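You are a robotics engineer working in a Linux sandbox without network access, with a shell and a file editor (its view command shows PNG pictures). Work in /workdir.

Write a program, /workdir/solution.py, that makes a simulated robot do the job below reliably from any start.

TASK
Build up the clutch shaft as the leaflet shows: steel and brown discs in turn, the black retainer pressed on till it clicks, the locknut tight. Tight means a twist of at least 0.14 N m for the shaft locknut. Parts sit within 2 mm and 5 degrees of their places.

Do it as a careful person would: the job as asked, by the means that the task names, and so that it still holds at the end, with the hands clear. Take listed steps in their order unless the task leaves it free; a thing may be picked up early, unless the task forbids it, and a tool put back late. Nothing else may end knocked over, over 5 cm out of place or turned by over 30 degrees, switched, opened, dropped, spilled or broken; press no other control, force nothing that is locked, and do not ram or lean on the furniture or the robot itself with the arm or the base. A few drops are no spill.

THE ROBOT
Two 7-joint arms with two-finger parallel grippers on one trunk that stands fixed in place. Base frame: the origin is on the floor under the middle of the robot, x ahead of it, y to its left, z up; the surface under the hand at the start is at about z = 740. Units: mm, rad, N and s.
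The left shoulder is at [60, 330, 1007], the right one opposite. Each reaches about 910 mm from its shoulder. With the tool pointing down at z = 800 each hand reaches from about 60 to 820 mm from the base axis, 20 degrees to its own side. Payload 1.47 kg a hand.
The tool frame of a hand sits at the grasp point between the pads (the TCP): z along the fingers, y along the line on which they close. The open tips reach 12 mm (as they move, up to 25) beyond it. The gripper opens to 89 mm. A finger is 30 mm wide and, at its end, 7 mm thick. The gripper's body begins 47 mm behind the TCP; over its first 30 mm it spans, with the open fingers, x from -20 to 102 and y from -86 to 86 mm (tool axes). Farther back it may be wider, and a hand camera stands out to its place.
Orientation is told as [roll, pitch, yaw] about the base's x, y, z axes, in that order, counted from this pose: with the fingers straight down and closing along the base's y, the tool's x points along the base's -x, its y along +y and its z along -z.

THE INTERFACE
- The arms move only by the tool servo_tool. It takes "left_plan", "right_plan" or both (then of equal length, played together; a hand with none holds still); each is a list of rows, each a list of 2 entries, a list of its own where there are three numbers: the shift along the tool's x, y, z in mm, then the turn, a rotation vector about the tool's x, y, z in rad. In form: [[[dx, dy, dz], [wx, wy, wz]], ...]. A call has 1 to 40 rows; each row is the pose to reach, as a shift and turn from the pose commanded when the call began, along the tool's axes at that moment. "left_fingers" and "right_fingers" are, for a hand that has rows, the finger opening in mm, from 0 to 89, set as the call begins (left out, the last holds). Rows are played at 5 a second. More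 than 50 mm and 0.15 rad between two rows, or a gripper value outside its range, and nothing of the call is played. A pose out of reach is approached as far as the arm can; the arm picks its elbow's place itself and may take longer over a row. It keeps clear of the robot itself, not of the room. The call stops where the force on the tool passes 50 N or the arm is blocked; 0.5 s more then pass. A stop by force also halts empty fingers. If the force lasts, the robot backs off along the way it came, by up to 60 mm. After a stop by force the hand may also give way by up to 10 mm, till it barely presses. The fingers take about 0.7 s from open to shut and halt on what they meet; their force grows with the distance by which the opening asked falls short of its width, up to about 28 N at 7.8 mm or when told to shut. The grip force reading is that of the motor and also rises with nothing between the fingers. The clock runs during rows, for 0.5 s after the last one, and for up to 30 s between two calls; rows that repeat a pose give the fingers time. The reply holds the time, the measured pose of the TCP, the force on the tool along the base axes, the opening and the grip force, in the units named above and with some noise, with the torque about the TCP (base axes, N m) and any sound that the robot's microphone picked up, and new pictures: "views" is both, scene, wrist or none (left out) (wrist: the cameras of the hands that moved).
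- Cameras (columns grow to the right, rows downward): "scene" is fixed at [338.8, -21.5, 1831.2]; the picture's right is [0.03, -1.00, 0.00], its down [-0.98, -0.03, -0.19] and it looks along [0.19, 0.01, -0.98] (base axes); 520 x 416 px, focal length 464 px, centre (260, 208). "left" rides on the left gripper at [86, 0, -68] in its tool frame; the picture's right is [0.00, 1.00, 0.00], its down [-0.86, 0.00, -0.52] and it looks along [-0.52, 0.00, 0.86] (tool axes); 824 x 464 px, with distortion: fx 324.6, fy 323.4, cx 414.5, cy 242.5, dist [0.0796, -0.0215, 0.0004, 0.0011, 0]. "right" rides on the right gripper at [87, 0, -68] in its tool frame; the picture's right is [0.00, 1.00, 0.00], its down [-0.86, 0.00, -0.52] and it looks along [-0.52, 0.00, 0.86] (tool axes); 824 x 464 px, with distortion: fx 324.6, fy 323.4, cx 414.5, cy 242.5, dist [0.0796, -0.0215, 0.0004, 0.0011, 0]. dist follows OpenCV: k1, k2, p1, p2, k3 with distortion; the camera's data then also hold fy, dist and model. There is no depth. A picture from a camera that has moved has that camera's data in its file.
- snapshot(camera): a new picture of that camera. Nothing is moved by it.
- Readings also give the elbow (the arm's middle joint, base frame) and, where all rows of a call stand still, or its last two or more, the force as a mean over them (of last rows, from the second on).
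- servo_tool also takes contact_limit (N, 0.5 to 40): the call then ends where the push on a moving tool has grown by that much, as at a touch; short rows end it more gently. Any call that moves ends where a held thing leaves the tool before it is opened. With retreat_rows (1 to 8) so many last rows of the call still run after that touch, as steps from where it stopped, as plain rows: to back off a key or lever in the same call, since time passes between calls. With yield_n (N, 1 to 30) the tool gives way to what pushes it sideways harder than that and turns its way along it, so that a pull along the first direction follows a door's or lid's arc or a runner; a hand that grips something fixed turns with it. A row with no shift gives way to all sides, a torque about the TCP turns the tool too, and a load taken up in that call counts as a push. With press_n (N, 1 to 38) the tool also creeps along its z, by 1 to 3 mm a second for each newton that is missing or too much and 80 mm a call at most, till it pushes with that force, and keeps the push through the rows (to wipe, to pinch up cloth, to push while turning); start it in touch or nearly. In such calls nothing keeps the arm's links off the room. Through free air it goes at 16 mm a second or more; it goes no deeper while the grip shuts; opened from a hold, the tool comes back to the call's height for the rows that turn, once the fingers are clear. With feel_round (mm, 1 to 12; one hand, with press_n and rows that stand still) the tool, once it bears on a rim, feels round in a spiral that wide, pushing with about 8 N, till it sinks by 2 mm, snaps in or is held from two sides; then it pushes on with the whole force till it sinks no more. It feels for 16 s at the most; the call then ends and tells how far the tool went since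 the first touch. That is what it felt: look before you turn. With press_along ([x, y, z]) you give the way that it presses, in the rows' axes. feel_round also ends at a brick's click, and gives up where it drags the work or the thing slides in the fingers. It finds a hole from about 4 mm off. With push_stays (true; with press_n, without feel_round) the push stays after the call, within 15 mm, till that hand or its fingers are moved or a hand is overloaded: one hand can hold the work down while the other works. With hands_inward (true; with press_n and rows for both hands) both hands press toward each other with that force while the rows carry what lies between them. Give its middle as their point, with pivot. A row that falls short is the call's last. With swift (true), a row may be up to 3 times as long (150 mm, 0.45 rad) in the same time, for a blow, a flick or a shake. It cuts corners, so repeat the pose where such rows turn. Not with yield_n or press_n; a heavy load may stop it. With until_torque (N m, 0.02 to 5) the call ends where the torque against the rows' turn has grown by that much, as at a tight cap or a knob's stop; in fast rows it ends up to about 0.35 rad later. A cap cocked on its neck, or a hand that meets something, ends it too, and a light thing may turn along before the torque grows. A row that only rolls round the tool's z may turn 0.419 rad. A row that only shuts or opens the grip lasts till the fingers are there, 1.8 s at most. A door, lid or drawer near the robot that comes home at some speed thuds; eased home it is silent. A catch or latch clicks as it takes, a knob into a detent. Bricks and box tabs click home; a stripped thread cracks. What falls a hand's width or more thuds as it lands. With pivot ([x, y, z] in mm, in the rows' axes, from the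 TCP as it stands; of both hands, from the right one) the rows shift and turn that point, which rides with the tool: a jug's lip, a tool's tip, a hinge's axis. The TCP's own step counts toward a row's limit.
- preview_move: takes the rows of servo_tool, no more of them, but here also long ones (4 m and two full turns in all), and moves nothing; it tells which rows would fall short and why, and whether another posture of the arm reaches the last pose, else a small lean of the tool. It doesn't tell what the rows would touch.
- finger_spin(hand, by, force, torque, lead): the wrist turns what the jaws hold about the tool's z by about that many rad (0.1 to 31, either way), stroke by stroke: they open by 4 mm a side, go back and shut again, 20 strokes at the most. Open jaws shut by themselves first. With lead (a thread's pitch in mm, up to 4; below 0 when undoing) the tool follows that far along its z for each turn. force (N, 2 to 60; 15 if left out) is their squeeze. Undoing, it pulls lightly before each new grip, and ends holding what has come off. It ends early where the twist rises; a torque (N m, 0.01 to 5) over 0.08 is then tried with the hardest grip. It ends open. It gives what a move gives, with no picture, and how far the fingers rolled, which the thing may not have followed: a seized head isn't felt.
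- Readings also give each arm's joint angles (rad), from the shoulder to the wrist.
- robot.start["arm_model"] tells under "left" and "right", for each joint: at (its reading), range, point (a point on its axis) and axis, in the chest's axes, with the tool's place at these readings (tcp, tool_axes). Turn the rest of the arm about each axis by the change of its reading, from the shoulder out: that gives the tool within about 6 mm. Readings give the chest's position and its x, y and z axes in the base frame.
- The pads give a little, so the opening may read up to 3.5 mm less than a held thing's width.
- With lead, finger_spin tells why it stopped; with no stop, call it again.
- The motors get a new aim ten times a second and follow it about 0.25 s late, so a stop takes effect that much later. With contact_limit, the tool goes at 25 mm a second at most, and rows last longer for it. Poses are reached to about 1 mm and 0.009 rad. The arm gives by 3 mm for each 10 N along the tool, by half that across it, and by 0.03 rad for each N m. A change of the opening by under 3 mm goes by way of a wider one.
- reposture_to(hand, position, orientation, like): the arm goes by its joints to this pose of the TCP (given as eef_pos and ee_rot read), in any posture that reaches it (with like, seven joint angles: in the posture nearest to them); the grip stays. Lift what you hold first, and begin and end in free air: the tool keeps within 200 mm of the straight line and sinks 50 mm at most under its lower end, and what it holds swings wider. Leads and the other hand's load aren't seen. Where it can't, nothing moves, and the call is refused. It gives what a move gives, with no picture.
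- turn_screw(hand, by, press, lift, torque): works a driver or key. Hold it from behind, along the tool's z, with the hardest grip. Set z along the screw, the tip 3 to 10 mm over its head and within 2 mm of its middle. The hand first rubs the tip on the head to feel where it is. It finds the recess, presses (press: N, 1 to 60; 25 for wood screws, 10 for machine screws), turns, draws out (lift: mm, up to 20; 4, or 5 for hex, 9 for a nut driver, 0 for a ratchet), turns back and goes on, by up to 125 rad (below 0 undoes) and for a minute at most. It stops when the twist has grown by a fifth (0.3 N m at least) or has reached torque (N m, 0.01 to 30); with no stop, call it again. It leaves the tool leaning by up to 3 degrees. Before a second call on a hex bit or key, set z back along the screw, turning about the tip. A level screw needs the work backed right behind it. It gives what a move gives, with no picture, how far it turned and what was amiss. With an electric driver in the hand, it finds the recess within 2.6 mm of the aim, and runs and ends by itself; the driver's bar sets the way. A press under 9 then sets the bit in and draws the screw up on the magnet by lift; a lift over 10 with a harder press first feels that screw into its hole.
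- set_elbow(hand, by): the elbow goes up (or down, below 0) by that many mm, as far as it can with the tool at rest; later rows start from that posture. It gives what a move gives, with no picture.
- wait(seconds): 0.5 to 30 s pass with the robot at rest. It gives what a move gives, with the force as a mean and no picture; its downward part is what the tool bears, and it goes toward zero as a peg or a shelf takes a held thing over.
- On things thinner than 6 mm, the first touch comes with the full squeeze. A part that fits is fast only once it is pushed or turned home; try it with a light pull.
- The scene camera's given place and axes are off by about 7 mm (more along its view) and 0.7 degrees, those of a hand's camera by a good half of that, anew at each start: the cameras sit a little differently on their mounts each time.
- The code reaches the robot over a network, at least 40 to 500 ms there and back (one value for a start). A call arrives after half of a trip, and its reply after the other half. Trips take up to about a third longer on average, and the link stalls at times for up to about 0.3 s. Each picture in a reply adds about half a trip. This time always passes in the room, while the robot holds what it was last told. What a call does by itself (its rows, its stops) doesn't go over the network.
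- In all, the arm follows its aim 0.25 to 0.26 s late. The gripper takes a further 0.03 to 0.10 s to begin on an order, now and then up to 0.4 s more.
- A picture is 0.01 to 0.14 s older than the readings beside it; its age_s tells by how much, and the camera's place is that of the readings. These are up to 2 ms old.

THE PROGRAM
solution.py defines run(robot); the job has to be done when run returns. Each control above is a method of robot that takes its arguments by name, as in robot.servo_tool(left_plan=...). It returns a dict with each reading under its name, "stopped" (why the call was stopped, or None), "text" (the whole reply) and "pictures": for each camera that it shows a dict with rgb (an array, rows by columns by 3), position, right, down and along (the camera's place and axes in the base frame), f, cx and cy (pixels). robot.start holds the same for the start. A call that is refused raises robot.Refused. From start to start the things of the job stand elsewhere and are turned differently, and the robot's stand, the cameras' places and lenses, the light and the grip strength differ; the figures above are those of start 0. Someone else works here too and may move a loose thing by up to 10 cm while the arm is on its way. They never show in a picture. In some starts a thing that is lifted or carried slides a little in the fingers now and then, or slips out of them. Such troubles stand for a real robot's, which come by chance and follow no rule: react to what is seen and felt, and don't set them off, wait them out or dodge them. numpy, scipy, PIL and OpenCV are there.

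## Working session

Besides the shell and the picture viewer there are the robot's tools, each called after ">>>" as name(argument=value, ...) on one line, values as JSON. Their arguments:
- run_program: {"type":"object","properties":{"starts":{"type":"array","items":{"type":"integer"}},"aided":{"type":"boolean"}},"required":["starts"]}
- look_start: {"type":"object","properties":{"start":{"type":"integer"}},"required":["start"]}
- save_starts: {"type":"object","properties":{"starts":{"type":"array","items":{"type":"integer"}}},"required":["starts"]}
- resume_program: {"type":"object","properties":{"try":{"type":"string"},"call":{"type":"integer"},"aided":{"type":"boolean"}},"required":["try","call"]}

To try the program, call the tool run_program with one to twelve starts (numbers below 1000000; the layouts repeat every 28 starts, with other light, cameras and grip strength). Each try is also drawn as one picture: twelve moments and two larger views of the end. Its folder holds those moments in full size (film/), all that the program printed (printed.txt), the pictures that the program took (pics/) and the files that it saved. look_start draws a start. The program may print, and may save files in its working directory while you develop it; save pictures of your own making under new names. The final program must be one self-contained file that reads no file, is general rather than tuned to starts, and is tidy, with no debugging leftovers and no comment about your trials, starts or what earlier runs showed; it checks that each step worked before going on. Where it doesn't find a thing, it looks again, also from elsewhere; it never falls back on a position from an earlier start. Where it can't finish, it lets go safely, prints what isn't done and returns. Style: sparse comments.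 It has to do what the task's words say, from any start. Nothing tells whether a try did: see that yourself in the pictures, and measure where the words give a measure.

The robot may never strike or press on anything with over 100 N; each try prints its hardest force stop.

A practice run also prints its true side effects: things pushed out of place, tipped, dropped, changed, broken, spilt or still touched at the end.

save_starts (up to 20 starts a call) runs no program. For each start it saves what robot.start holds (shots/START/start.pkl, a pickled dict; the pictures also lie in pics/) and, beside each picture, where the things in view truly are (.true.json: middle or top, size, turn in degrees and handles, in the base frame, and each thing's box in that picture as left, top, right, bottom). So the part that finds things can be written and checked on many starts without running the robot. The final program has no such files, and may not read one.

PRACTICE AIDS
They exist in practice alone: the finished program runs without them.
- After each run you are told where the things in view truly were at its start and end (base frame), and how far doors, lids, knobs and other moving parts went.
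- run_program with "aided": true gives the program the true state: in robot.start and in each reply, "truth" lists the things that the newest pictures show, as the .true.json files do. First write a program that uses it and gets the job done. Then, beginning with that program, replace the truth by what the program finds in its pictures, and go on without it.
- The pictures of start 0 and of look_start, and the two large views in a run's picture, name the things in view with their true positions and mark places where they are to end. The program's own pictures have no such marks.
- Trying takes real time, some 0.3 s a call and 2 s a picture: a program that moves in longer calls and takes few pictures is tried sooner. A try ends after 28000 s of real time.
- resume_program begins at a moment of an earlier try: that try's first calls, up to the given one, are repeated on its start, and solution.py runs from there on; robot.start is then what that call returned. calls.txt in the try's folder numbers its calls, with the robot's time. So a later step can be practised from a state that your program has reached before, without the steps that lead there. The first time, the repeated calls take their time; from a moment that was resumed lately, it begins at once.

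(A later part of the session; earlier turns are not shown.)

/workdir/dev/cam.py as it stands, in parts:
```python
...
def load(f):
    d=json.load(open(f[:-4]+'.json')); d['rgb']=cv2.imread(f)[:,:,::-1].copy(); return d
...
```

>>> run_program(starts=[2], aided=true)

```text
start 2: the program crashed; ended at 758 s after 543 calls; force stops 0; side effects: none; picture: runs/013_start2/film.png
truly, at the start (base frame, mm): clutch piston middle [441.0, 101.0, 751.0], turned -115.0 degrees; green return spring middle [597.0, 281.0, 759.0], turned -16.0 degrees; splined hub middle [684.0, 6.0, 766.0], turned 142.0 degrees; lugged steel disc middle [710.0, 85.0, 762.0], turned -90.0 degrees; brown sintered disc middle [710.0, -125.0, 762.0], turned -90.0 degrees; lugged steel disc middle [640.0, 185.0, 762.0], turned -90.0 degrees; brown sintered disc middle [640.0, -225.0, 762.0], turned -90.0 degrees; lugged steel disc middle [710.0, 285.0, 762.0], turned -90.0 degrees; brown sintered disc middle [710.0, -325.0, 762.0], turned -90.0 degrees; thick backing disc middle [733.0, 185.0, 765.0], turned -90.0 degrees; brass thrust washer middle [530.0, -145.0, 762.0], turned -90.0 degrees; clutch pinion middle [629.0, -309.0, 760.0], turned 129.0 degrees; blue sealed bearing middle [476.0, -206.0, 757.0], turned 12.0 degrees; black spring retainer middle [500.0, 288.0, 756.0], turned -130.0 degrees; shaft locknut middle [535.0, -239.0, 759.0], turned -114.0 degrees; clutch basket middle [555.0, -20.0, 811.0], turned -90.0 degrees
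truly, at the end (base frame, mm): clutch piston middle [554.0, -18.0, 793.0], turned -112.0 degrees; splined hub middle [554.0, -19.0, 809.0], turned 122.0 degrees; lugged steel disc middle [553.0, -18.0, 800.0], turned -91.0 degrees; brown sintered disc middle [710.0, -125.0, 762.0], turned -90.0 degrees; lugged steel disc middle [553.0, -18.0, 794.0], turned -91.0 degrees; lugged steel disc middle [553.0, -19.0, 806.0], turned -90.0 degrees; brown sintered disc middle [554.0, -19.0, 803.0], turned -61.0 degrees; thick backing disc middle [733.0, 185.0, 765.0], turned -90.0 degrees; brass thrust washer middle [530.0, -145.0, 762.0], turned -90.0 degrees; clutch pinion middle [629.0, -309.0, 760.0], turned 129.0 degrees; blue sealed bearing middle [476.0, -206.0, 757.0], turned 12.0 degrees; shaft locknut middle [535.0, -239.0, 759.0], turned -114.0 degrees; clutch basket middle [554.0, -19.0, 811.0], turned -90.0 degrees; clutch kit board middle [625.0, -20.0, 751.0], turned -90.0 degrees; clutch leaflet middle [885.0, -20.0, 873.0], turned -90.0 degrees; orange cloth middle [561.0, -548.0, 758.0], its own corners [[546.0, -565.0, 741.0], [500.0, -489.0, 741.0], [581.0, -458.0, 741.0], [600.0, -623.0, 741.0]], 26% lying open
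Trying again: the piston has moved.
Trying again: the piston is not where it was.
Trying again: the steel disc was not gripped as meant.
Trying again: the steel disc is not where it was.
Not done: the left hand finds no way back. Still to fit: brown disc, backing disc, washer, pinion, bearing, locknut.
Traceback (most recent call last):
  File "solution.py", line 1636, in run
    job.park(job.arm)
    ~~~~~~~~^^^^^^^^^
  File "solution.py", line 1179, in park
    raise Trouble(f"the {arm.name} hand finds no way back")
<run_path>.Trouble: the left hand finds no way back
```

```bash
cd /workdir; wc -l dev/p[0-9]_*; ls runs/013_start2; grep -v "^      #" runs/013_start2/log.txt | cut -c1-230 | head -150
```

```text
  239 dev/p1_motion.py
  160 dev/p2_camera.py
  122 dev/p3_shapes.py
  150 dev/p4_fit.py
  199 dev/p5_search.py
  228 dev/p6_plan.py
  539 dev/p7_job.py
 1637 total
calls.txt
film
film.png
log.txt
pics
printed.txt
solution.py
calibrated left [ 1.31 -1.05  4.46 -0.    0.   -0.  ]
calibrated right [ 1.17  3.71 -2.45 -0.   -0.    0.  ]
  found steel disc [640.1  184.93 763.57] tilt 1 yaw -0 m 0.82 | err [ 0.1  -0.07  1.57] true tilt 0 dyaw -0.0
  found steel disc [709.99  85.07 762.74] tilt 0 yaw -0 m 0.75 | err [-0.01  0.07  0.74] true tilt 0 dyaw -0.0
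  found steel disc [709.92 284.89 763.35] tilt 0 yaw 0 m 0.73 | err [-0.08 -0.11  1.35] true tilt 0 dyaw 0.1
  found backing disc [733.03 184.76 764.83] tilt 0 yaw 0 m 0.69 | err [ 0.03 -0.24 -0.17] true tilt 0 dyaw 0.1
  found brown disc [ 710.29 -325.08  762.01] tilt 1 yaw 30 m 0.64 | err [ 0.29 -0.08  0.01] true tilt 0 dyaw 0.1
  found piston [441.03 100.87 750.  ] tilt 1 yaw 0 m 0.68 | err [ 0.03 -0.13 -1.  ] true tilt 0
  found brown disc [ 640.2  -225.05  762.28] tilt 1 yaw 30 m 0.61 | err [ 0.2  -0.05  0.28] true tilt 0 dyaw 0.4
  found bearing [ 476.21 -206.11  756.83] tilt 4 yaw 0 m 0.68 | err [ 0.21 -0.11 -0.17] true tilt 0
  found pinion [ 629.18 -309.23  759.36] tilt 1 yaw 3 m 0.45 | err [ 0.18 -0.23 -0.64] true tilt 0 dyaw 5.4
  found brown disc [ 710.37 -125.1   762.15] tilt 1 yaw 29 m 0.59 | err [ 0.37 -0.1   0.15] true tilt 0 dyaw -1.5
  found washer [ 530.46 -144.59  762.52] tilt 3 yaw 0 m 0.77 | err [0.46 0.41 0.52] true tilt 0
  found spring [596.99 280.78 759.88] tilt 2 yaw 0 m 0.72 | err [-0.01 -0.22  0.88] true tilt 0
  found hub [683.92   6.01 765.97] tilt 2 yaw 23 m 0.55 | err [-0.08  0.01 -0.03] true tilt 0 dyaw 0.8
  found retainer [500.17 287.91 756.67] tilt 5 yaw -0 m 0.65 | err [ 0.17 -0.09  0.67] true tilt 0
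  found locknut [ 535.03 -239.17  757.86] tilt 3 yaw 5 m 0.62 | err [ 0.03 -0.17 -1.14] true tilt 0 dyaw -0.9
  survey basket [555.   -19.99 811.  ] tilt 0 yaw 0 m 0.63 | err [0.   0.01 0.  ] true tilt 0 dyaw 0.4
STEP piston 0
  close piston [440.87 101.01 750.23] tilt 1 yaw -0 m 0.43 | err [ 73.87 -38.99  -0.77] true tilt 0
  plan left 0.0 True 36.4 [[ 0.    0.   -1.  ]
 [ 0.    0.   26.77]]
  before piston [441.07 101.03 750.78] tilt 0 yaw -0 m 0.02 | err [ 74.07 -38.97  -0.22] true tilt 0
MISHAP the piston has moved
STEP piston 1
  close piston [457.01 104.95 768.71] tilt 97 yaw -88 m 0.06 | err [ 90.01 -35.05  17.71] true tilt 0
  found piston [367.44 140.13 750.4 ] tilt 1 yaw 0 m 0.70 | err [ 0.44  0.13 -0.6 ] true tilt 0
MISHAP the piston is not where it was
STEP piston 2
  close piston [367.77 140.46 750.74] tilt 0 yaw 0 m 0.73 | err [ 0.77  0.46 -0.26] true tilt 0
  plan left 0.0 True 36.4 [[ 0.    0.   -1.  ]
 [ 0.    0.   26.77]]
  before piston [367.73 140.73 750.73] tilt 0 yaw -0 m 0.68 | err [ 0.73  0.73 -0.27] true tilt 0
  in hand 0 [np.float64(0.58), np.float64(0.58), np.float64(0.55), np.float64(0.58)] moved [ 0.01 -0.    0.   -0.4  -0.12 -0.22] piston [554.78 -20.05 893.34] tilt 1 yaw 0 m 0.58 | err [-0.22 -0.05  0.34] true tilt 0
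  hover basket [555.22 -19.25 811.  ] tilt 0 yaw 0 m 0.54 | err [0.22 0.75 0.  ] true tilt 0 dyaw 0.2
   foot 786.6 margin 0
   top -0.2
STEP spring 0
  close spring [596.86 281.27 759.99] tilt 1 yaw -0 m 0.74 | err [-0.14  0.27  0.99] true tilt 0
  plan left 0.0 True 44 [[ 0.   0.  -1. ]
 [ 0.   0.  24.4]]
  before spring [596.76 281.56 759.14] tilt 0 yaw -0 m 0.70 | err [-0.24  0.56  0.14] true tilt 0
  in hand 0 [np.float64(0.72), np.float64(0.74), np.float64(0.54), np.float64(0.43)] moved [-0.02 -0.    0.   -0.6   0.04 -0.13] spring [555.41 -18.29 889.7 ] tilt 1 yaw 0 m 0.72 | err [0.41 0.71 0.7 ] true tilt 0
  hover basket [554.41 -18.99 811.  ] tilt 0 yaw 0 m 0.56 | err [-0.59  1.01  0.  ] true tilt 0 dyaw 0.4
   foot 801.0 margin 0
   top -0.2
STEP retainer 0
  close retainer [499.78 288.21 756.52] tilt 3 yaw 0 m 0.66 | err [-0.22  0.21  0.52] true tilt 0
  plan left 0.0 True 43.8 [[ 0.    0.   -1.  ]
 [ 0.    0.   23.31]]
  before retainer [499.66 288.32 756.03] tilt 0 yaw 0 m 0.63 | err [-0.34  0.32  0.03] true tilt 0
  in hand 0 [np.float64(0.66), np.float64(0.64), np.float64(0.66), np.float64(0.4)] moved [ 0.02 -0.    0.   -1.51 -0.01 -0.31] retainer [555.49 -17.62 886.86] tilt 1 yaw 1 m 0.66 | err [ 0.49  1.38 -0.14] true tilt 0
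  hover basket [553.9  -18.15 811.  ] tilt 0 yaw 0 m 0.57 | err [-0.1   0.85  0.  ] true tilt 0 dyaw 0.3
   foot 807.3 margin 0
   top 0.1
STEP hub 0
   no route left [654.82 -19.06 834.09] (array([0., 0., 0.]), np.float64(0.7110411475991224), np.float64(1.2417218602864))
  close hub [683.96   6.35 765.39] tilt 1 yaw 21 m 0.62 | err [-0.04  0.35 -0.61] true tilt 0 dyaw -0.6
  plan left 0.38 True 51.6 [[ 0.07  0.   -1.  ]
 [-0.   -0.   30.86]]
  before hub [683.78   6.51 766.49] tilt 0 yaw 22 m 0.58 | err [-0.22  0.51  0.49] true tilt 0 dyaw -0.4
   no route left [552.71 -16.11 927.11] (array([-0.06, -0.04,  0.  ]), np.float64(2.0993580585553886), np.float64(2.6994556862067736))
   no route left [551.85 -16.98 927.11] (array([-0.03, -0.06,  0.  ]), np.float64(2.622956834153687), np.float64(3.2401600421118326))
   no route left [553.89 -15.79 927.11] (array([-0.07, -0.  ,  0.  ]), np.float64(1.5757592829570886), np.float64(2.1627896599664536))
   no route left [551.54 -18.16 927.11] (array([ 0.  , -0.07,  0.  ]), np.float64(3.1465556097519856), np.float64(3.779928180133732))
   no route left [555.07 -16.1  927.11] (array([-0.06,  0.03,  0.  ]), np.float64(1.0521605073587903), np.float64(1.6337219321537866))
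   no route left [551.86 -19.34 927.11] (array([ 0.04, -0.06,  0.  ]), np.float64(3.6701543853502843), np.float64(4.314121800877875))
   no route left [555.94 -16.96 927.11] (array([-0.04,  0.06,  0.  ]), np.float64(0.5285617317604917), np.float64(1.1134013944698493))
   no route left [552.73 -20.2  927.11] (array([ 0.06, -0.03,  0.  ]), np.float64(4.193753160948583), np.float64(4.840001179415537))
   no route left [553.91 -20.51 927.11] (array([ 0.07,  0.  , -0.  ]), np.float64(4.717351936546883), np.float64(5.357333017207551))
   no route left [556.27 -18.14 927.11] (array([-0.  ,  0.07,  0.  ]), np.float64(0.0049629561621923335), np.float64(0.6005986322580865))
   no route left [555.1  -20.19 927.11] (array([ 0.06,  0.04, -0.  ]), np.float64(5.240950712145181), np.float64(5.868063916492025))
  in hand 0 [np.float64(0.56), np.float64(0.55), np.float64(0.48), np.float64(0.54)] moved [-0.01 -0.01 -0.   -0.53 -0.04 -0.25] hub [682.08   8.46 817.5 ] tilt 1 yaw 21 m 0.56 | err [-0.92  0.46  0.5 ] true tilt 0 dyaw -1.0
STEP hub 1
  close hub [555.12 121.53 766.41] tilt 2 yaw 15 m 0.61 | err [0.12 0.53 0.41] true tilt 0 dyaw 0.1
  plan left 0.0 True 51.6 [[ 0.    0.   -1.  ]
 [ 0.    0.   30.87]]
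  before hub [555.39 121.89 766.45] tilt 0 yaw 15 m 0.61 | err [0.39 0.89 0.45] true tilt 0 dyaw 0.1
  in hand 0 [np.float64(0.58), np.float64(0.44), np.float64(0.59), np.float64(0.59)] moved [-0.01  0.    0.   -0.45 -0.03 -0.14] hub [553.86 -18.49 895.95] tilt 1 yaw -1 m 0.58 | err [-0.14  0.51 -0.05] true tilt 0 dyaw -1.1
  hover basket [553.5  -18.21 811.  ] tilt 0 yaw 0 m 0.59 | err [-0.5   0.79  0.  ] true tilt 0 dyaw 0.2
   foot 801.9 margin 0
   top 0.4
STEP steel disc 0
  close steel disc [709.89 285.03 763.89] tilt 0 yaw 0 m 0.72 | err [-0.11  0.03  1.89] true tilt 0 dyaw 0.3
  plan left 0.0 True 82.4 [[ 0.    0.   -1.  ]
 [ 0.    0.   18.04]]
  before steel disc [709.65 285.16 762.78] tilt 0 yaw 0 m 0.71 | err [-0.35  0.16  0.78] true tilt 0 dyaw 0.1
MISHAP the steel disc was not gripped as meant
STEP steel disc 1
  found steel disc [736.17 285.54 761.15] tilt 10 yaw 1 m 0.68 | err [ 0.17 -0.46  1.15] true tilt 12 dyaw -0.2
MISHAP the steel disc is not where it was
STEP steel disc 2
  close steel disc [639.82 185.27 764.24] tilt 1 yaw -0 m 0.79 | err [-0.18  0.27  2.24] true tilt 0 dyaw -0.1
  plan left 0.1 True 82.4 [[ 0.    0.   -1.  ]
 [ 0.    0.   18.04]]
  before steel disc [639.82 185.44 762.81] tilt 0 yaw 0 m 0.71 | err [-0.18  0.44  0.81] true tilt 0 dyaw 0.0
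  in hand 0 [np.float64(0.6), np.float64(0.61), np.float64(0.37), np.float64(0.61)] moved [ 0.01  0.01  0.   -0.53  0.15 -0.94] steel disc [553.5  -19.46 883.96] tilt 1 yaw 0 m 0.60 | err [ 0.5  -0.46  0.96] true tilt 0 dyaw 0.1
  hover basket [554.28 -18.01 811.  ] tilt 0 yaw 0 m 0.54 | err [0.28 0.99 0.  ] true tilt 0 dyaw 0.1
   foot 820.3 margin 1.9
   heights [13.1  13.29]
   top 13.3
   no route left [574.64 -56.48 908.  ] (array([0., 0., 0.]), np.float64(1.5723618211699948), np.float64(2.216483481588738))
   no route left [534.04 -56.54 908.  ] (array([0., 0., 0.]), np.float64(1.5723618211699946), np.float64(2.2564364001988353))
   no route left [574.64 -56.48 908.  ] (array([0., 0., 0.]), np.float64(4.713954474759788), np.float64(5.358076135178531))
   no route left [534.04 -56.54 908.  ] (array([0., 0., 0.]), np.float64(4.713954474759787), np.float64(5.398029053788628))
   heights [4.36 4.96]
   top 5.0
STEP brown disc 0
  close brown disc [ 640.39 -224.35  763.55] tilt 0 yaw 30 m 0.67 | err [0.39 0.65 1.55] true tilt 0 dyaw 0.1
  plan right 0.0 True 69.2 [[ 0.    0.   -1.  ]
 [ 0.    0.   20.87]]
  before brown disc [ 640.25 -224.45  762.67] tilt 0 yaw 30 m 0.66 | err [0.25 0.55 0.67] true tilt 0 dyaw -0.0
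  in hand 0 [np.float64(0.53), np.float64(0.53), np.float64(0.2), np.float64(0.49)] moved [-0.    0.    0.   -0.16  0.13  0.03] brown disc [554.21 -17.75 883.04] tilt 0 yaw 60 m 0.53 | err [0.21 0.25 0.04] true tilt 1 dyaw -0.3
  hover basket [553.98 -18.51 811.  ] tilt 0 yaw 0 m 0.51 | err [-0.02  0.49  0.  ] true tilt 0 dyaw 0.0
  hover hub [554.16 -18.29 808.5 ] tilt 0 yaw 2 m 0.45 | err [ 0.16 -0.29 -0.5 ] true tilt 0 dyaw 0.4
   foot 821.1 margin 0
   heights [11.1   9.81]
   top 11.1
   heights [2.69 2.4 ]
   top 2.7
STEP steel disc 0
  close steel disc [709.68  85.13 763.89] tilt 1 yaw 0 m 0.78 | err [-0.32  0.13  1.89] true tilt 0 dyaw 0.4
  plan left 0.1 True 82.4 [[ 0.    0.   -1.  ]
 [ 0.    0.   18.04]]
  before steel disc [709.9   85.12 762.74] tilt 0 yaw 0 m 0.73 | err [-0.1   0.12  0.74] true tilt 0 dyaw 0.2
  in hand 0 [np.float64(0.71), np.float64(0.71), np.float64(0.4), np.float64(0.19)] moved [ 0.01 -0.    0.    0.11 -0.1  -0.84] steel disc [554.69 -18.91 885.59] tilt 0 yaw 1 m 0.71 | err [-0.31  0.09  0.59] true tilt 0 dyaw 0.5
  hover basket [553.99 -17.89 811.  ] tilt 0 yaw -0 m 0.56 | err [-0.01  1.11  0.  ] true tilt 0 dyaw -0.1
   foot 820.1 margin 0
   heights [-0.23  7.35]
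   top 7.4
   no route left [574.21 -56.43 908.  ] (array([0., 0., 0.]), np.float64(1.568780752903465), np.float64(2.2132439289460555))
   no route left [533.61 -56.35 908.  ] (array([0., 0., 0.]), np.float64(1.5687807529034647), np.float64(2.2530538764405974))
   no route left [574.21 -56.43 908.  ] (array([0., 0., 0.]), np.float64(4.710373406493257), np.float64(5.354836582535848))
   no route left [533.61 -56.35 908.  ] (array([0., 0., 0.]), np.float64(4.710373406493257), np.float64(5.39464653003039))
   heights [-0.31 -0.4 ]
   top -0.3
STEP brown disc 0
  close brown disc [ 710.29 -324.26  763.74] tilt 1 yaw 30 m 0.67 | err [0.29 0.74 1.74] true tilt 0 dyaw 0.2
  plan right 0.0 True 69.2 [[ 0.    0.   -1.  ]
 [ 0.    0.   20.87]]
  before brown disc [ 710.21 -324.44  762.67] tilt 0 yaw 30 m 0.69 | err [0.21 0.56 0.67] true tilt 0 dyaw 0.0
  in hand 0 [np.float64(0.52), np.float64(0.5), np.float64(0.35), np.float64(0.49)] moved [-0.   -0.    0.    0.07  0.11  0.09] brown disc [553.79 -18.56 883.15] tilt 0 yaw 62 m 0.52 | err [-0.21  0.44  0.15] true tilt 0 dyaw -0.3
  hover basket [553.89 -18.57 811.  ] tilt 0 yaw -0 m 0.52 | err [-0.11  0.43  0.  ] true tilt 0 dyaw -0.0
  hover hub [554.03 -18.22 808.5 ] tilt 0 yaw 2 m 0.47 | err [ 0.03 -0.22 -0.5 ] true tilt 0 dyaw 0.3
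   foot 821.2 margin 0
   heights [5.19 4.01]
   top 5.2
   heights [-0.68  3.  ]
   top 3.0
   heights [-0.88 -0.68]
```

```bash
cd /workdir; tail -42 runs/013_start2/log.txt | cut -c1-260
```

```text
  close steel disc [736.44 285.79 760.98] tilt 11 yaw -179 m 0.74 | err [ 0.44 -0.21  0.98] true tilt 12 dyaw -0.0
  plan left 0.88 True 82.4 [[ 0.21  0.   -0.98]
 [-7.    0.   18.07]]
      #511 714s l servo [742.9, 287.0, 824.0] [0.016, 0.005, -3.122] F [-0.7, -0.1, 0.7] w 82.3 0.0 q7 0.517 
      #512 pic 74 left
  before steel disc [736.19 285.65 760.2 ] tilt 12 yaw -179 m 0.67 | err [ 0.19 -0.35  0.2 ] true tilt 12 dyaw -0.1
      #513 716s l servo [743.4, 286.7, 801.3] [0.014, 0.005, -3.122] F [0.2, 0.6, -0.3] w 82.3 0.1 q7 0.52 
      #514 718s l servo [743.6, 285.9, 779.2] [0.016, 0.005, -3.122] F [0.9, 0.1, 0.0] w 82.3 0.1 q7 0.518 
      #515 720s l servo [743.4, 285.5, 779.1] [0.007, 0.007, -3.124] F [0.7, 1.0, 0.4] w 68.0 27.4 q7 0.522 
      #516 722s l servo [743.2, 286.4, 829.4] [0.007, 0.009, -3.123] F [0.3, 0.2, -0.2] w 68.0 28.1 q7 0.52 
      #518 726s l servo [556.3, -19.2, 903.9] [0.0, 0.21, 3.14] F [-0.5, 0.5, -0.2] w 68.0 27.8 q7 1.323 
      #519 pic 75 left
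  in hand 0 [np.float64(0.64), np.float64(0.67), np.float64(0.68), np.float64(0.27)] moved [ 0.02 -0.01  0.    0.24  0.02 -1.31] steel disc [553.02 -19.09 885.25] tilt 1 yaw -180 m 0.64 | err [ 0.02 -0.09  0.25] true tilt 1 dyaw 1.3
  hover basket [553.43 -18.96 811.  ] tilt 0 yaw -0 m 0.56 | err [-0.57  0.04  0.  ] true tilt 0 dyaw -0.2
      #521 728s l servo [555.8, -19.9, 895.5] [-0.012, 0.223, 3.128] F [-0.4, 0.7, 0.1] w 68.0 27.2 q7 1.321 
      #522 735s l servo [556.3, -19.7, 838.2] [-0.016, 0.225, 3.129] F [-0.1, -0.1, -0.1] w 68.0 28.1 q7 1.347 stopped in row 32 (left hand): touch
   foot 818.0 margin 2.5
      #523 737s l servo [556.3, -19.8, 838.2] [-0.016, 0.225, 3.129] F [-0.7, 0.4, 0.0] w 75.4 0.0 q7 1.347 
      #524 738s l servo [556.3, -19.7, 838.2] [-0.016, 0.225, 3.129] F [0.5, 1.0, -0.2] w 75.4 0.0 q7 1.347 
      #525 740s l servo [556.7, -18.7, 908.5] [-0.016, 0.225, 3.129] F [0.3, -1.5, 0.3] w 75.4 0.1 q7 1.325 
      #527 741s l servo [515.3, -39.0, 908.3] [0.0, 0.002, 3.136] F [0.3, 0.6, -0.6] w 30.1 0.1 q7 1.356 
      #528 742s l servo [515.7, -38.7, 861.8] [0.0, 0.002, 3.136] F [-0.6, 0.8, 1.2] w 30.1 0.1 q7 1.361 
      #529 746s l servo [515.0, -39.6, 832.1] [-0.002, 0.002, 3.136] F [-0.5, -0.6, 1.0] w 29.7 0.1 q7 1.363 stopped in row 14 (left hand): touch
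      #530 747s l servo [514.9, -39.2, 861.9] [0.0, 0.002, 3.136] F [0.2, -0.4, 0.1] w 29.8 0.1 q7 1.363 
      #531 748s l servo [515.7, -38.4, 909.9] [0.0, 0.002, 3.138] F [0.3, -0.1, -0.2] w 29.8 0.0 q7 1.356 
      #532 750s l servo [591.0, -39.2, 862.1] [0.0, -0.002, 3.135] F [-0.2, -0.1, 0.0] w 29.8 0.0 q7 1.134 
      #533 754s l servo [591.6, -39.9, 832.2] [0.0, -0.002, 3.135] F [0.3, 0.8, 0.6] w 29.8 0.3 q7 1.143 stopped in row 14 (left hand): touch
      #534 755s l servo [591.9, -39.8, 861.4] [0.002, 0.0, 3.135] F [0.5, -0.2, 0.2] w 29.8 0.0 q7 1.131 
      #535 756s l servo [592.1, -38.7, 909.7] [0.003, 0.0, -3.138] F [1.5, 0.3, 0.3] w 29.8 0.1 q7 1.11 
   heights [-0.02  0.09]
   top 0.1
STEP brown disc 0
      #536 preview left hand would fall short: row 1 (row 1: joint 1 at its end (1 is at the shoulder); short by 30.0 mm and 0.0 rad; another posture of the arm reaches the last pose)
      #537 preview left hand would fall short: row 1 (row 1: joint 1 at its end (1 is at the shoulder); short by 90.0 mm and 0.0 rad; another posture of the arm reaches the last pose)
      #538 preview left hand would fall short: row 1 (row 1: joint 1 at its end (1 is at the shoulder); short by 40.0 mm and 0.0 rad; another posture of the arm reaches the last pose)
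      #539 preview left hand would fall short: row 1 (row 1: joint 1 at its end (1 is at the shoulder); short by 40.0 mm and 0.0 rad; another posture of the arm reaches the last pose)
   no route left [ 330.  450. 1020.] (array([0., 0., 0.]), np.float64(1.0), np.float64(0.5817756704207708))
      #540 preview left hand would fall short: row 1 (row 1: joint 1 at its end (1 is at the shoulder); short by 30.0 mm and 0.0 rad; another posture of the arm reaches the last pose)
      #541 preview left hand would fall short: row 1 (row 1: joint 1 at its end (1 is at the shoulder); short by 90.0 mm and 0.0 rad; another posture of the arm reaches the last pose)
      #542 preview left hand would fall short: row 1 (row 1: joint 1 at its end (1 is at the shoulder); short by 40.0 mm and 0.0 rad; another posture of the arm reaches the last pose)
      #543 preview left hand would fall short: row 1 (row 1: joint 1 at its end (1 is at the shoulder); short by 40.0 mm and 0.0 rad; another posture of the arm reaches the last pose)
   no route left [ 330.  450. 1020.] (array([0., 0., 0.]), np.float64(1.0), np.float64(0.5817756704207708))
```

```bash
cd /workdir; L=runs/013_start2/log.txt; grep -n "STEP" $L | tr '\n' ';'; echo; awk '/STEP hub 0/,/in hand/' $L | cut -c1-250 | grep -v pic | head -32; echo ...; awk '/STEP steel disc 0/,/STEP steel disc 1/' $L | head -22 | cut -c1-200; echo ...; awk '/foot 820.3/,/STEP brown/' $L | cut -c1-250 | head -50
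```

```text
55:STEP piston 0;67:STEP piston 1;85:STEP piston 2;116:STEP spring 0;146:STEP retainer 0;176:STEP hub 0;261:STEP hub 1;291:STEP steel disc 0;308:STEP steel disc 1;325:STEP steel disc 2;398:STEP brown disc 0;446:STEP steel disc 0;518:STEP brown disc 0;577:STEP steel disc 0;614:STEP brown disc 0;
STEP hub 0
      #147 246s l servo [667.9, 52.6, 878.5] [0.002, 0.0, 1.876] F [-1.1, -0.4, 0.4] w 88.6 0.2 q7 -0.419 
      #149 preview left hand would fall short: row 2 (row 2: joint 1 at its end (1 is at the shoulder); short by 37.0 mm and 0.489 rad; another posture of the arm reaches the last pose)
      #150 preview left hand would fall short: row 3, 4 (row 3: joint 1 at its end (1 is at the shoulder); short by 37.0 mm and 0.541 rad; another posture of the arm reaches the last pose)
      #151 preview left hand would fall short: row 2, 3, 4 (row 2: joint 1 at its end (1 is at the shoulder); short by 9.0 mm and 0.122 rad; another posture of the arm reaches the last pose
      #152 preview left hand would fall short: row 2, 3, 4 (row 2: joint 1 at its end (1 is at the shoulder); short by 22.0 mm and 0.349 rad; another posture of the arm reaches the last pos
      #153 preview left hand would fall short: row 1, 2, 3, 4 (row 1: joint 1 at its end (1 is at the shoulder); short by 10.0 mm and 0.0 rad; another posture of the arm reaches the last po
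      #154 preview left hand would fall short: row 4, 5 (row 4: joint 1 at its end (1 is at the shoulder); short by 27.0 mm and 0.017 rad; another posture of the arm reaches the last pose)
      #155 preview left hand would fall short: row 5, 6 (row 5: joint 1 at its end (1 is at the shoulder); short by 28.0 mm and 0.157 rad; another posture of the arm reaches the last pose)
   no route left [654.82 -19.06 834.09] (array([0., 0., 0.]), np.float64(0.7110411475991224), np.float64(1.2417218602864))
      #157 250s l servo [634.8, 82.9, 848.2] [-0.562, 0.218, 1.426] F [0.7, -0.5, -0.2] w 88.6 0.0 q7 -0.257 
  close hub [683.96   6.35 765.39] tilt 1 yaw 21 m 0.62 | err [-0.04  0.35 -0.61] true tilt 0 dyaw -0.6
  plan left 0.38 True 51.6 [[ 0.07  0.   -1.  ]
 [-0.   -0.   30.86]]
      #160 253s l servo [680.2, 9.9, 841.6] [0.005, 0.072, 2.465] F [-1.1, 0.2, 0.5] w 52.1 0.1 q7 0.218 
  before hub [683.78   6.51 766.49] tilt 0 yaw 22 m 0.58 | err [-0.22  0.51  0.49] true tilt 0 dyaw -0.4
      #162 255s l servo [680.9, 8.9, 818.4] [0.005, 0.068, 2.474] F [0.6, 0.0, 0.6] w 52.1 0.0 q7 0.232 
      #163 257s l servo [682.3, 8.6, 796.6] [0.005, 0.068, 2.474] F [0.2, 0.5, 0.2] w 52.1 0.1 q7 0.234 
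      #164 259s l servo [682.1, 8.2, 797.1] [0.005, 0.07, 2.473] F [0.0, -0.1, 0.7] w 38.3 27.7 q7 0.234 
      #165 261s l servo [680.5, 10.1, 848.3] [0.005, 0.07, 2.471] F [-0.3, 0.9, -0.9] w 38.3 27.6 q7 0.22 
      #166 preview left hand would fall short: row 1 (row 1: joint 1 at its end (1 is at the shoulder); short by 70.0 mm and 0.0 rad; another posture of the arm reaches the last pose)
      #167 preview left hand would fall short: row 1 (row 1: joint 1 at its end (1 is at the shoulder); short by 71.0 mm and 0.0 rad; another posture of the arm reaches the last pose)
      #168 preview left hand would fall short: row 1 (row 1: joint 1 at its end (1 is at the shoulder); short by 76.0 mm and 0.0 rad; another posture of the arm reaches the last pose)
      #169 preview left hand would fall short: row 1 (row 1: joint 1 at its end (1 is at the shoulder); short by 76.0 mm and 0.0 rad; another posture of the arm reaches the last pose)
   no route left [552.71 -16.11 927.11] (array([-0.06, -0.04,  0.  ]), np.float64(2.0993580585553886), np.float64(2.6994556862067736))
      #170 preview left hand would fall short: row 1 (row 1: joint 1 at its end (1 is at the shoulder); short by 70.0 mm and 0.0 rad; another posture of the arm reaches the last pose)
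      #171 preview left hand would fall short: row 1 (row 1: joint 1 at its end (1 is at the shoulder); short by 71.0 mm and 0.0 rad; another posture of the arm reaches the last pose)
      #172 preview left hand would fall short: row 1 (row 1: joint 1 at its end (1 is at the shoulder); short by 76.0 mm and 0.0 rad; another posture of the arm reaches the last pose)
      #173 preview left hand would fall short: row 1 (row 1: joint 1 at its end (1 is at the shoulder); short by 76.0 mm and 0.0 rad; another posture of the arm reaches the last pose)
   no route left [551.85 -16.98 927.11] (array([-0.03, -0.06,  0.  ]), np.float64(2.622956834153687), np.float64(3.2401600421118326))
      #174 preview left hand would fall short: row 1 (row 1: joint 1 at its end (1 is at the shoulder); short by 70.0 mm and 0.0 rad; another posture of the arm reaches the last pose)
      #175 preview left hand would fall short: row 1, 2 (row 1: joint 1 at its end (1 is at the shoulder); short by 71.0 mm and 0.0 rad; another posture of the arm reaches the last pose)
...
STEP steel disc 0
      #244 322s l servo [732.9, 329.8, 877.2] [0.0, -0.005, 1.117] F [0.5, 0.2, -0.3] w 88.8 0.0 q7 -1.578 
      #245 pic 46 left
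      #247 326s l servo [735.5, 255.7, 831.9] [0.002, 0.0, 2.288] F [0.2, 0.3, 0.3] w 88.8 0.0 q7 -0.305 
      #248 pic 47 left
  close steel disc [709.89 285.03 763.89] tilt 0 yaw 0 m 0.72 | err [-0.11  0.03  1.89] true tilt 0 dyaw 0.3
  plan left 0.0 True 82.4 [[ 0.    0.   -1.  ]
 [ 0.    0.   18.04]]
      #250 329s l servo [709.5, 285.0, 825.6] [0.003, -0.005, 1.574] F [-1.1, -0.8, 0.5] w 82.2 0.2 q7 -0.972 
      #251 pic 48 left
  before steel disc [709.65 285.16 762.78] tilt 0 yaw 0 m 0.71 | err [-0.35  0.16  0.78] true tilt 0 dyaw 0.1
      #252 330s l servo [709.6, 284.6, 803.2] [0.002, -0.007, 1.576] F [-0.1, 0.2, 0.5] w 82.2 0.0 q7 -0.962 
      #253 332s l servo [709.3, 285.0, 780.8] [0.002, -0.007, 1.576] F [0.0, -0.1, -0.3] w 82.2 0.1 q7 -0.958 
      #254 335s l servo [711.3, 285.6, 786.3] [-0.004, 0.0, 1.576] F [0.1, 1.7, 4.3] w 17.1 27.5 q7 -0.963 stopped in row 4 (left hand): the held thing left the tool
      #255 337s l servo [711.1, 285.9, 786.0] [0.0, -0.002, 1.576] F [-0.3, 0.1, 0.6] w 82.2 0.1 q7 -0.965 
      #256 339s l servo [709.4, 285.4, 823.8] [-0.002, -0.002, 1.576] F [0.2, 0.0, 0.4] w 82.2 0.0 q7 -0.97 
MISHAP the steel disc was not gripped as meant
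STEP steel disc 1
STEP steel disc 0
      #386 528s r servo [329.7, -450.9, 1019.5] [0.0, -0.002, -0.998] F [0.3, 0.0, 0.6] w 30.2 0.0 q7 -2.775 
      #388 531s l servo [707.3, 134.5, 876.5] [-0.002, 0.0, 1.609] F [-0.4, 0.4, 0.5] w 88.7 0.1 q7 -0.782 
      #389 pic 64 left
...
   foot 820.3 margin 1.9
      #299 406s l servo [553.7, -17.7, 838.2] [0.016, 0.01, -1.571] F [0.6, 0.0, 0.5] w 74.5 0.0 q7 2.756 
      #300 407s l servo [553.7, -17.7, 838.3] [0.016, 0.01, -1.571] F [0.4, 0.0, -0.3] w 74.5 0.1 q7 2.756 
      #301 408s l servo [554.0, -17.8, 907.7] [0.016, 0.009, -1.571] F [0.1, -0.9, 1.3] w 74.5 0.0 q7 2.714 
      #303 412s l servo [515.3, -37.9, 908.6] [-0.004, 0.0, -3.14] F [-0.4, -0.2, -0.2] w 30.0 0.0 q7 1.286 
      #304 414s l servo [515.3, -38.3, 861.3] [-0.004, -0.002, -3.14] F [0.4, -0.2, -0.2] w 30.0 0.1 q7 1.307 
      #305 417s l servo [516.0, -39.5, 834.0] [-0.002, 0.0, -3.14] F [-0.1, -2.9, 0.0] w 30.1 0.1 q7 1.318 stopped in row 14 (left hand): touch
      #306 418s l servo [516.5, -39.2, 862.0] [-0.004, 0.0, -3.14] F [0.1, 0.2, -0.4] w 30.4 0.1 q7 1.306 
      #307 419s l servo [516.4, -38.1, 909.6] [0.0, 0.002, -3.138] F [-0.2, -0.3, -0.4] w 30.4 0.1 q7 1.281 
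      #308 421s l servo [592.0, -38.1, 863.2] [0.0, 0.002, -3.138] F [-0.4, -0.4, 0.7] w 30.4 0.1 q7 1.126 
      #309 425s l servo [593.5, -39.0, 834.2] [0.0, 0.004, -3.14] F [2.0, -1.1, -0.8] w 29.8 0.0 q7 1.133 stopped in row 15 (left hand): touch
      #310 426s l servo [592.9, -37.9, 861.2] [0.0, 0.002, -3.138] F [-0.2, 0.2, -0.6] w 30.2 0.1 q7 1.122 
      #311 427s l servo [593.1, -37.9, 910.1] [0.002, 0.002, -3.138] F [0.8, 0.7, 0.8] w 30.2 0.1 q7 1.115 
   heights [13.1  13.29]
   top 13.3
      #312 preview left hand would fall short: row 1, 2, 3 (row 1: joint 1 at its end (1 is at the shoulder); short by 7.0 mm and 0.332 rad; another posture of the arm reaches the last pose
      #313 preview left hand would fall short: row 2, 3, 4, 5 (row 2: joint 1 at its end (1 is at the shoulder); short by 6.0 mm and 0.279 rad; another posture of the arm reaches the last p
      #314 preview left hand would fall short: row 2, 3, 4, 5 (row 2: joint 1 at its end (1 is at the shoulder); short by 6.0 mm and 0.279 rad; another posture of the arm reaches the last p
      #315 preview left hand would fall short: row 1, 2, 3, 4, 5 (row 1: joint 1 at its end (1 is at the shoulder); short by 29.0 mm and 0.0 rad; another posture of the arm reaches the last
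      #316 preview left hand would fall short: row 1, 2, 3, 4, 5 (row 1: joint 1 at its end (1 is at the shoulder); short by 89.0 mm and 0.0 rad; another posture of the arm reaches the last
      #317 preview left hand would fall short: row 1, 6, 7 (row 1: joint 1 at its end (1 is at the shoulder); short by 39.0 mm and 0.0 rad; another posture of the arm reaches the last pose)
      #318 preview left hand would fall short: row 1, 4, 5 (row 1: joint 1 at its end (1 is at the shoulder); short by 39.0 mm and 0.0 rad; another posture of the arm reaches the last pose)
   no route left [574.64 -56.48 908.  ] (array([0., 0., 0.]), np.float64(1.5723618211699948), np.float64(2.216483481588738))
      #319 preview left hand would fall short: row 1, 2 (row 1: joint 1 at its end (1 is at the shoulder); short by 29.0 mm and 0.0 rad; another posture of the arm reaches the last pose)
      #320 preview left hand would fall short: row 1, 2, 3, 4 (row 1: joint 1 at its end (1 is at the shoulder); short by 89.0 mm and 0.0 rad; another posture of the arm reaches the last po
      #321 preview left hand would fall short: row 1 (row 1: joint 1 at its end (1 is at the shoulder); short by 39.0 mm and 0.0 rad; another posture of the arm reaches the last pose)
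      #322 preview left hand would fall short: row 1 (row 1: joint 1 at its end (1 is at the shoulder); short by 39.0 mm and 0.0 rad; another posture of the arm reaches the last pose)
   no route left [534.04 -56.54 908.  ] (array([0., 0., 0.]), np.float64(1.5723618211699946), np.float64(2.2564364001988353))
      #323 preview left hand would fall short: row 1, 2, 3, 4, 5 (row 1: joint 1 at its end (1 is at the shoulder); short by 29.0 mm and 0.0 rad; another posture of the arm reaches the last
      #324 preview left hand would fall short: row 1, 2, 3, 4, 5 (row 1: joint 1 at its end (1 is at the shoulder); short by 89.0 mm and 0.0 rad; another posture of the arm reaches the last
      #325 preview left hand would fall short: row 1, 11, 12 (row 1: joint 1 at its end (1 is at the shoulder); short by 39.0 mm and 0.0 rad; another posture of the arm reaches the last pos
      #326 preview left hand would fall short: row 1, 6, 7 (row 1: joint 1 at its end (1 is at the shoulder); short by 39.0 mm and 0.0 rad; another posture of the arm reaches the last pose)
   no route left [574.64 -56.48 908.  ] (array([0., 0., 0.]), np.float64(4.713954474759788), np.float64(5.358076135178531))
      #327 preview left hand would fall short: row 1, 2 (row 1: joint 1 at its end (1 is at the shoulder); short by 29.0 mm and 0.0 rad; another posture of the arm reaches the last pose)
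      #328 preview left hand would fall short: row 1, 2, 3, 4 (row 1: joint 1 at its end (1 is at the shoulder); short by 89.0 mm and 0.0 rad; another posture of the arm reaches the last po
      #329 preview left hand would fall short: row 1 (row 1: joint 1 at its end (1 is at the shoulder); short by 39.0 mm and 0.0 rad; another posture of the arm reaches the last pose)
      #330 preview left hand would fall short: row 1 (row 1: joint 1 at its end (1 is at the shoulder); short by 39.0 mm and 0.0 rad; another posture of the arm reaches the last pose)
   no route left [534.04 -56.54 908.  ] (array([0., 0., 0.]), np.float64(4.713954474759787), np.float64(5.398029053788628))
      #332 435s l servo [330.5, 450.8, 1019.9] [-0.003, 0.004, 0.998] F [-0.2, -0.1, 0.5] w 30.2 0.0 q7 -1.237 
      #334 438s r servo [574.8, -56.6, 908.5] [0.0, -0.001, -1.567] F [0.5, 0.4, -0.1] w 29.2 0.1 q7 -1.515 
      #335 440s r servo [574.5, -57.1, 862.8] [-0.002, 0.0, -1.569] F [0.4, 0.7, 0.0] w 29.2 0.1 q7 -1.541 
      #336 443s r servo [575.0, -56.3, 825.3] [-0.002, 0.004, -1.569] F [0.7, -0.4, 0.1] w 29.2 0.1 q7 -1.573 
      #337 445s r servo [574.8, -56.0, 862.2] [0.0, 0.005, -1.569] F [-0.1, -0.2, 0.8] w 29.2 0.0 q7 -1.539 
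      #338 446s r servo [575.1, -55.0, 911.1] [0.0, 0.005, -1.569] F [0.2, -0.3, 0.2] w 29.2 0.1 q7 -1.508 
      #339 448s r servo [575.2, 20.6, 862.6] [-0.002, 0.005, -1.571] F [0.4, 0.0, -0.3] w 29.2 0.0 q7 -1.401 
      #340 451s r servo [574.6, 20.2, 825.9] [0.0, 0.005, -1.569] F [2.9, -0.2, 2.1] w 29.3 0.0 q7 -1.419 
      #341 453s r servo [574.7, 21.0, 862.2] [-0.002, -0.002, -1.569] F [0.7, 0.0, -0.5] w 29.5 0.0 q7 -1.396 
      #342 454s r servo [574.3, 20.6, 910.3] [-0.002, -0.002, -1.569] F [-1.0, -0.1, 0.2] w 29.5 0.1 q7 -1.361 
   heights [4.36 4.96]
   top 5.0
```

```bash
cd /workdir; python -c "
import pickle,pprint
s=pickle.load(open('shots/2/start.pkl','rb')); pprint.pprint(s['arm_model'],width=200,compact=True); print(s['left_joint angles'],s['right_joint angles'])"; tail -3 runs/013_start2/calls.txt | cut -c1-300; ls runs/013_start2/pics | tail -3
```

```text
{'left': {'at': [0.92031, -0.49445, -0.30177, 2.08811, -0.14155, 1.52943, -2.48238],
          'axis': [[0.0, 0.0, -1.0], [0.7958, 0.6056, 0.0], [0.2874, -0.3776, -0.8802], [0.6014, 0.7864, -0.141], [-0.7901, 0.6116, 0.0414], [0.6121, 0.7908, 0.0], [0.0001, 0.0, 1.0]],
          'point': [[60.0, 330.0, 0.0], [60.0, 330.0, 0.0], [-24.2, 440.7, 257.9], [14.9, 415.0, 281.7], [294.7, 212.2, 344.2], [294.7, 212.2, 344.2], [354.8, 165.7, 247.1]],
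          'range': [[-3.05433, 3.05433], [-2.02458, 2.05949], [-3.05433, 3.05433], [-0.05236, 3.15905], [-3.05433, 3.05433], [-1.65806, 3.10669], [-3.05433, 3.05433]],
          'slides': [False, False, False, False, False, False, False],
          'tcp': [354.8, 165.7, 97.4],
          'tool_axes': [[-1.0, -0.0004, 0.0001], [-0.0004, 1.0, 0.0], [-0.0001, 0.0, -1.0]]},
 'right': {'at': [1.36642, -0.62256, -0.75067, 2.02825, -0.40945, 1.59436, -2.43456],
           'axis': [[0.0, 0.0, 1.0], [-0.9792, 0.203, 0.0], [-0.1184, -0.5709, 0.8124], [-0.6035, 0.6911, 0.3977], [0.7597, 0.6498, 0.0237], [-0.65, 0.7599, -0.0003], [0.0003, -0.0001, -1.0]],
           'point': [[60.0, -330.0, 0.0], [60.0, -330.0, 0.0], [25.3, -497.3, 238.0], [66.7, -474.0, 260.4], [345.7, -276.0, 339.6], [345.7, -276.0, 339.6], [403.5, -226.6, 242.6]],
           'range': [[-3.05433, 3.05433], [-2.02458, 2.05949], [-3.05433, 3.05433], [-0.05236, 3.15905], [-3.05433, 3.05433], [-1.65806, 3.10669], [-3.05433, 3.05433]],
           'slides': [False, False, False, False, False, False, False],
           'tcp': [403.5, -226.6, 92.8],
           'tool_axes': [[-1.0, -0.0005, -0.0003], [-0.0005, 1.0, -0.0001], [0.0003, -0.0001, -1.0]]}}
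[0.92, -0.494, -0.302, 2.087, -0.141, 1.529, -2.482] [1.367, -0.623, -0.75, 2.028, -0.41, 1.595, -2.435]
541 757.3 s preview_move
542 757.5 s preview_move
543 757.7 s preview_move
560_left.png
567_left.json
567_left.png
```

```bash
cd /workdir; python - <<'E'
import pickle,numpy as np
np.set_printoptions(precision=2,suppress=True,linewidth=200)
for d in ('012_start0',):
    S=pickle.load(open(f'runs/{d}/shots.pkl','rb'))
    for x in S:
        h=x['cam']; r=x['read']; p=np.array(r[h+'_eef_pos']); sh=np.array([60,330*(1 if h=='left' else -1),1007]); e=np.array(r[h+'_elbow'])-sh
        b=np.arctan2(*(p-sh)[1::-1]); 
        print(h[0],p.round(),'r',round(np.hypot(*(p-sh)[:2])),'b',round(b,2),np.array(r[h+'_ee_rot']),'q',np.array(r[h+'_joint angles']),'elb',np.array([e[0]*np.cos(b)+e[1]*np.sin(b),-e[0]*np.sin(b)+e[1]*np.cos(b),e[2]]).round())
E
```

```text
l [ 400.  300. 1029.] r 342 b -0.09 [0.   0.15 0.3 ] q [ 0.56 -0.38 -0.42  2.19 -0.09  1.45 -2.65] elb [-48.  51. 290.]
l [ 450.  100. 1021.] r 453 b -0.53 [0.   0.01 0.  ] q [ 0.75 -0.08 -0.21  1.97 -0.02  1.25 -2.6 ] elb [ 30.   5. 296.]
l [590.  60. 999.] r 595 b -0.47 [ 0.  -0.   1.1] q [ 0.68  0.44 -0.27  1.39  0.12  1.33 -1.64] elb [170. -21. 243.]
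l [661. 141. 989.] r 630 b -0.31 [-0.    0.01  0.05] q [ 0.41  0.58 -0.15  1.18  0.09  1.39 -2.84] elb [204. -17. 216.]
l [719. 201. 999.] r 672 b -0.19 [-0.   -0.45  0.3 ] q [ 0.5   0.41 -0.3   1.57 -0.15  0.79 -2.51] elb [158. -35. 248.]
l [670. 381. 989.] r 612 b 0.08 [-0.   0.   0.5] q [ 0.15  0.51 -0.33  1.31  0.17  1.34 -2.82] elb [187. -26. 233.]
l [ 560.  229. 1010.] r 510 b -0.2 [0.  0.  1.9] q [ 0.55  0.12 -0.37  1.78  0.04  1.25 -1.07] elb [ 83. -10. 285.]
l [ 499.  280. 1020.] r 442 b -0.11 [0.  0.  3.1] q [ 0.5  -0.13 -0.37  2.02 -0.05  1.24  0.11] elb [ 16.  13. 295.]
r [ 401. -300. 1031.] r 342 b 0.09 [-0.    0.15 -0.3 ] q [ 1.25 -0.67 -0.91  2.16 -0.41  1.55 -2.32] elb [ -23. -158.  248.]
r [ 450. -100. 1019.] r 453 b 0.53 [-0.01  0.01  0.  ] q [ 1.68 -0.18 -1.07  1.98 -0.16  1.26 -2.48] elb [ 31. -45. 293.]
r [ 591.  -61. 1000.] r 595 b 0.47 [-0.   0.  -1.1] q [ 1.19  0.67 -1.09  1.36  0.59  1.46 -1.9 ] elb [182.  99. 213.]
r [ 660. -141.  990.] r 630 b 0.31 [ 0.    0.   -0.05] q [ 0.8   0.71 -0.82  1.17  0.5   1.46 -3.04] elb [211.  67. 200.]
r [ 720. -201.  999.] r 672 b 0.19 [ 0.   -0.45 -0.3 ] q [ 1.04  0.65 -1.04  1.55  0.45  0.84 -2.87] elb [163. 117. 218.]
r [ 670. -380.  990.] r 612 b -0.08 [ 0.  -0.  -0.5] q [ 0.54  0.68 -0.97  1.29  0.56  1.44 -3.02] elb [196.  88. 207.]
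r [ 559. -231. 1010.] r 509 b 0.2 [ 0.   0.  -1.9] q [ 1.42  0.57 -1.54  1.76  0.58  1.4  -1.46] elb [104. 134. 246.]
r [ 500. -280. 1020.] r 443 b 0.11 [ 0.  -0.  -3.1] q [ 1.59  0.81 -1.92  1.96  0.75  1.54 -0.53] elb [ 68. 196. 215.]
l [452.  98. 914.] r 455 b -0.53 [-0.    0.    0.97] q [ 1.21  0.01 -0.67  2.19  0.01  0.94 -1.65] elb [ 56.  -2. 291.]
l [452.  98. 905.] r 455 b -0.53 [-0.26 -0.43  0.03] q [ 1.16 -0.23 -0.7   2.63 -0.52  0.21 -2.25] elb [ -3.  45. 292.]
l [663. 372. 914.] r 605 b 0.07 [-0.    0.    1.57] q [ 0.63  0.73 -0.98  1.49  0.62  1.26 -2.  ] elb [ 194. -106.  200.]
l [665. 372. 905.] r 606 b 0.07 [-0.26 -0.43  0.62] q [ 0.64  0.35 -0.71  2.08  0.58  0.34 -3.06] elb [127. -64. 258.]
l [665. 371. 849.] r 606 b 0.07 [-0.26 -0.43  0.62] q [ 0.35  0.41 -0.38  2.1   0.58  0.19 -3.08] elb [157. -48. 250.]
l [710. 285. 916.] r 652 b -0.07 [0.   0.   1.43] q [ 0.37  0.74 -0.48  1.2   0.34  1.28 -1.81] elb [229. -44. 186.]
l [709. 285. 906.] r 651 b -0.07 [-0.26 -0.43  0.49] q [ 0.35  0.41 -0.29  1.91  0.28  0.35 -2.84] elb [159. -31. 249.]
l [723. 187. 915.] r 678 b -0.21 [0.   0.   1.29] q [ 0.44  0.87 -0.44  0.97  0.34  1.37 -1.78] elb [251. -35. 153.]
l [732. 185. 905.] r 688 b -0.21 [-0.26 -0.43  0.35] q [ 0.45  0.52 -0.26  1.74  0.27  0.41 -2.82] elb [187. -30. 232.]
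l [382. 249. 914.] r 332 b -0.25 [-0.    0.    1.24] q [ 0.62 -0.44 -0.36  2.6  -0.18  0.96 -1.5 ] elb [-65.  48. 284.]
l [380. 247. 904.] r 331 b -0.25 [-0.25 -0.43  0.3 ] q [ 0.56 -0.77 -0.46  3.01 -0.69  0.42 -2.19] elb [-155.   76.  242.]
l [381. 247. 850.] r 332 b -0.25 [-0.26 -0.43  0.31] q [ 0.38 -0.46 -0.4   3.05 -0.87  0.05 -2.06] elb [-83.  34. 285.]
l [649.   2. 915.] r 675 b -0.51 [0.   0.   0.99] q [ 0.71  0.84 -0.38  1.01  0.28  1.34 -1.77] elb [249. -31. 157.]
l [648.   2. 905.] r 674 b -0.51 [-0.26 -0.44  0.05] q [ 0.69  0.47 -0.2   1.81  0.2   0.38 -2.78] elb [176. -24. 239.]
l [555. -20. 915.] r 606 b -0.62 [ 0.   -0.    0.89] q [ 0.93  0.54 -0.41  1.5   0.22  1.15 -1.77] elb [187. -39. 226.]
l [555. -20. 905.] r 606 b -0.62 [-0.26 -0.44 -0.06] q [ 0.85  0.27 -0.23  2.11  0.17  0.27 -2.77] elb [126. -19. 271.]
r [667. -57. 915.] r 665 b 0.42 [-0.   -0.   -1.08] q [ 3.06 -0.97 -2.15  1.06 -0.77  1.45 -1.31] elb [250. -86. 141.]
r [666. -57. 904.] r 665 b 0.42 [ 0.25 -0.44 -0.13] q [ 2.62 -0.84 -1.97  1.76 -1.21  0.74 -1.93] elb [ 179. -158.  180.]
r [ 710. -325.  914.] r 650 b 0.01 [-0.  -0.  -1.5] q [ 2.6  -0.9  -2.18  1.19 -0.71  1.39 -1.3 ] elb [237. -92. 158.]
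r [ 710. -325.  904.] r 650 b 0.01 [ 0.26 -0.43 -0.55] q [ 2.18 -0.77 -2.    1.83 -1.16  0.67 -1.93] elb [ 164. -152.  196.]
r [ 530. -145.  915.] r 505 b 0.38 [ 0.   -0.   -1.13] q [ 2.36 -0.53 -1.81  1.96 -0.58  1.12 -1.23] elb [ 108. -128.  244.]
r [ 530. -146.  905.] r 504 b 0.37 [ 0.26 -0.44 -0.18] q [ 1.9  -0.55 -1.53  2.38 -1.19  0.52 -1.8 ] elb [  48. -153.  253.]
r [ 496. -222.  915.] r 449 b 0.24 [-0.    0.   -1.26] q [ 1.87 -0.44 -1.51  2.18 -0.51  1.06 -1.25] elb [  60. -122.  265.]
r [ 497. -222.  905.] r 450 b 0.24 [ 0.26 -0.43 -0.31] q [ 1.48 -0.64 -1.28  2.56 -1.24  0.56 -1.77] elb [  -3. -167.  245.]
r [ 496. -222.  850.] r 449 b 0.24 [ 0.26 -0.43 -0.31] q [ 1.68 -0.5  -1.58  2.56 -1.45  0.37 -1.58] elb [  36. -145.  258.]
r [ 480. -299.  915.] r 421 b 0.07 [-0.    0.   -1.43] q [ 1.5  -0.46 -1.33  2.28 -0.52  1.05 -1.24] elb [  30. -126.  269.]
r [ 480. -298.  905.] r 421 b 0.08 [ 0.26 -0.44 -0.48] q [ 1.19 -0.73 -1.18  2.65 -1.28  0.62 -1.74] elb [ -37. -182.  235.]
r [ 480. -299.  850.] r 422 b 0.07 [ 0.26 -0.44 -0.48] q [ 1.34 -0.56 -1.44  2.65 -1.51  0.41 -1.55] elb [   5. -157.  248.]
r [556. -20. 914.] r 585 b 0.56 [-0.   -0.   -0.94] q [ 2.92 -0.69 -2.09  1.59 -0.63  1.23 -1.26] elb [ 177. -113.  209.]
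r [555. -20. 904.] r 584 b 0.56 [ 0.26 -0.44  0.  ] q [ 2.52 -0.57 -1.91  2.1  -1.1   0.53 -1.89] elb [ 110. -141.  236.]
```

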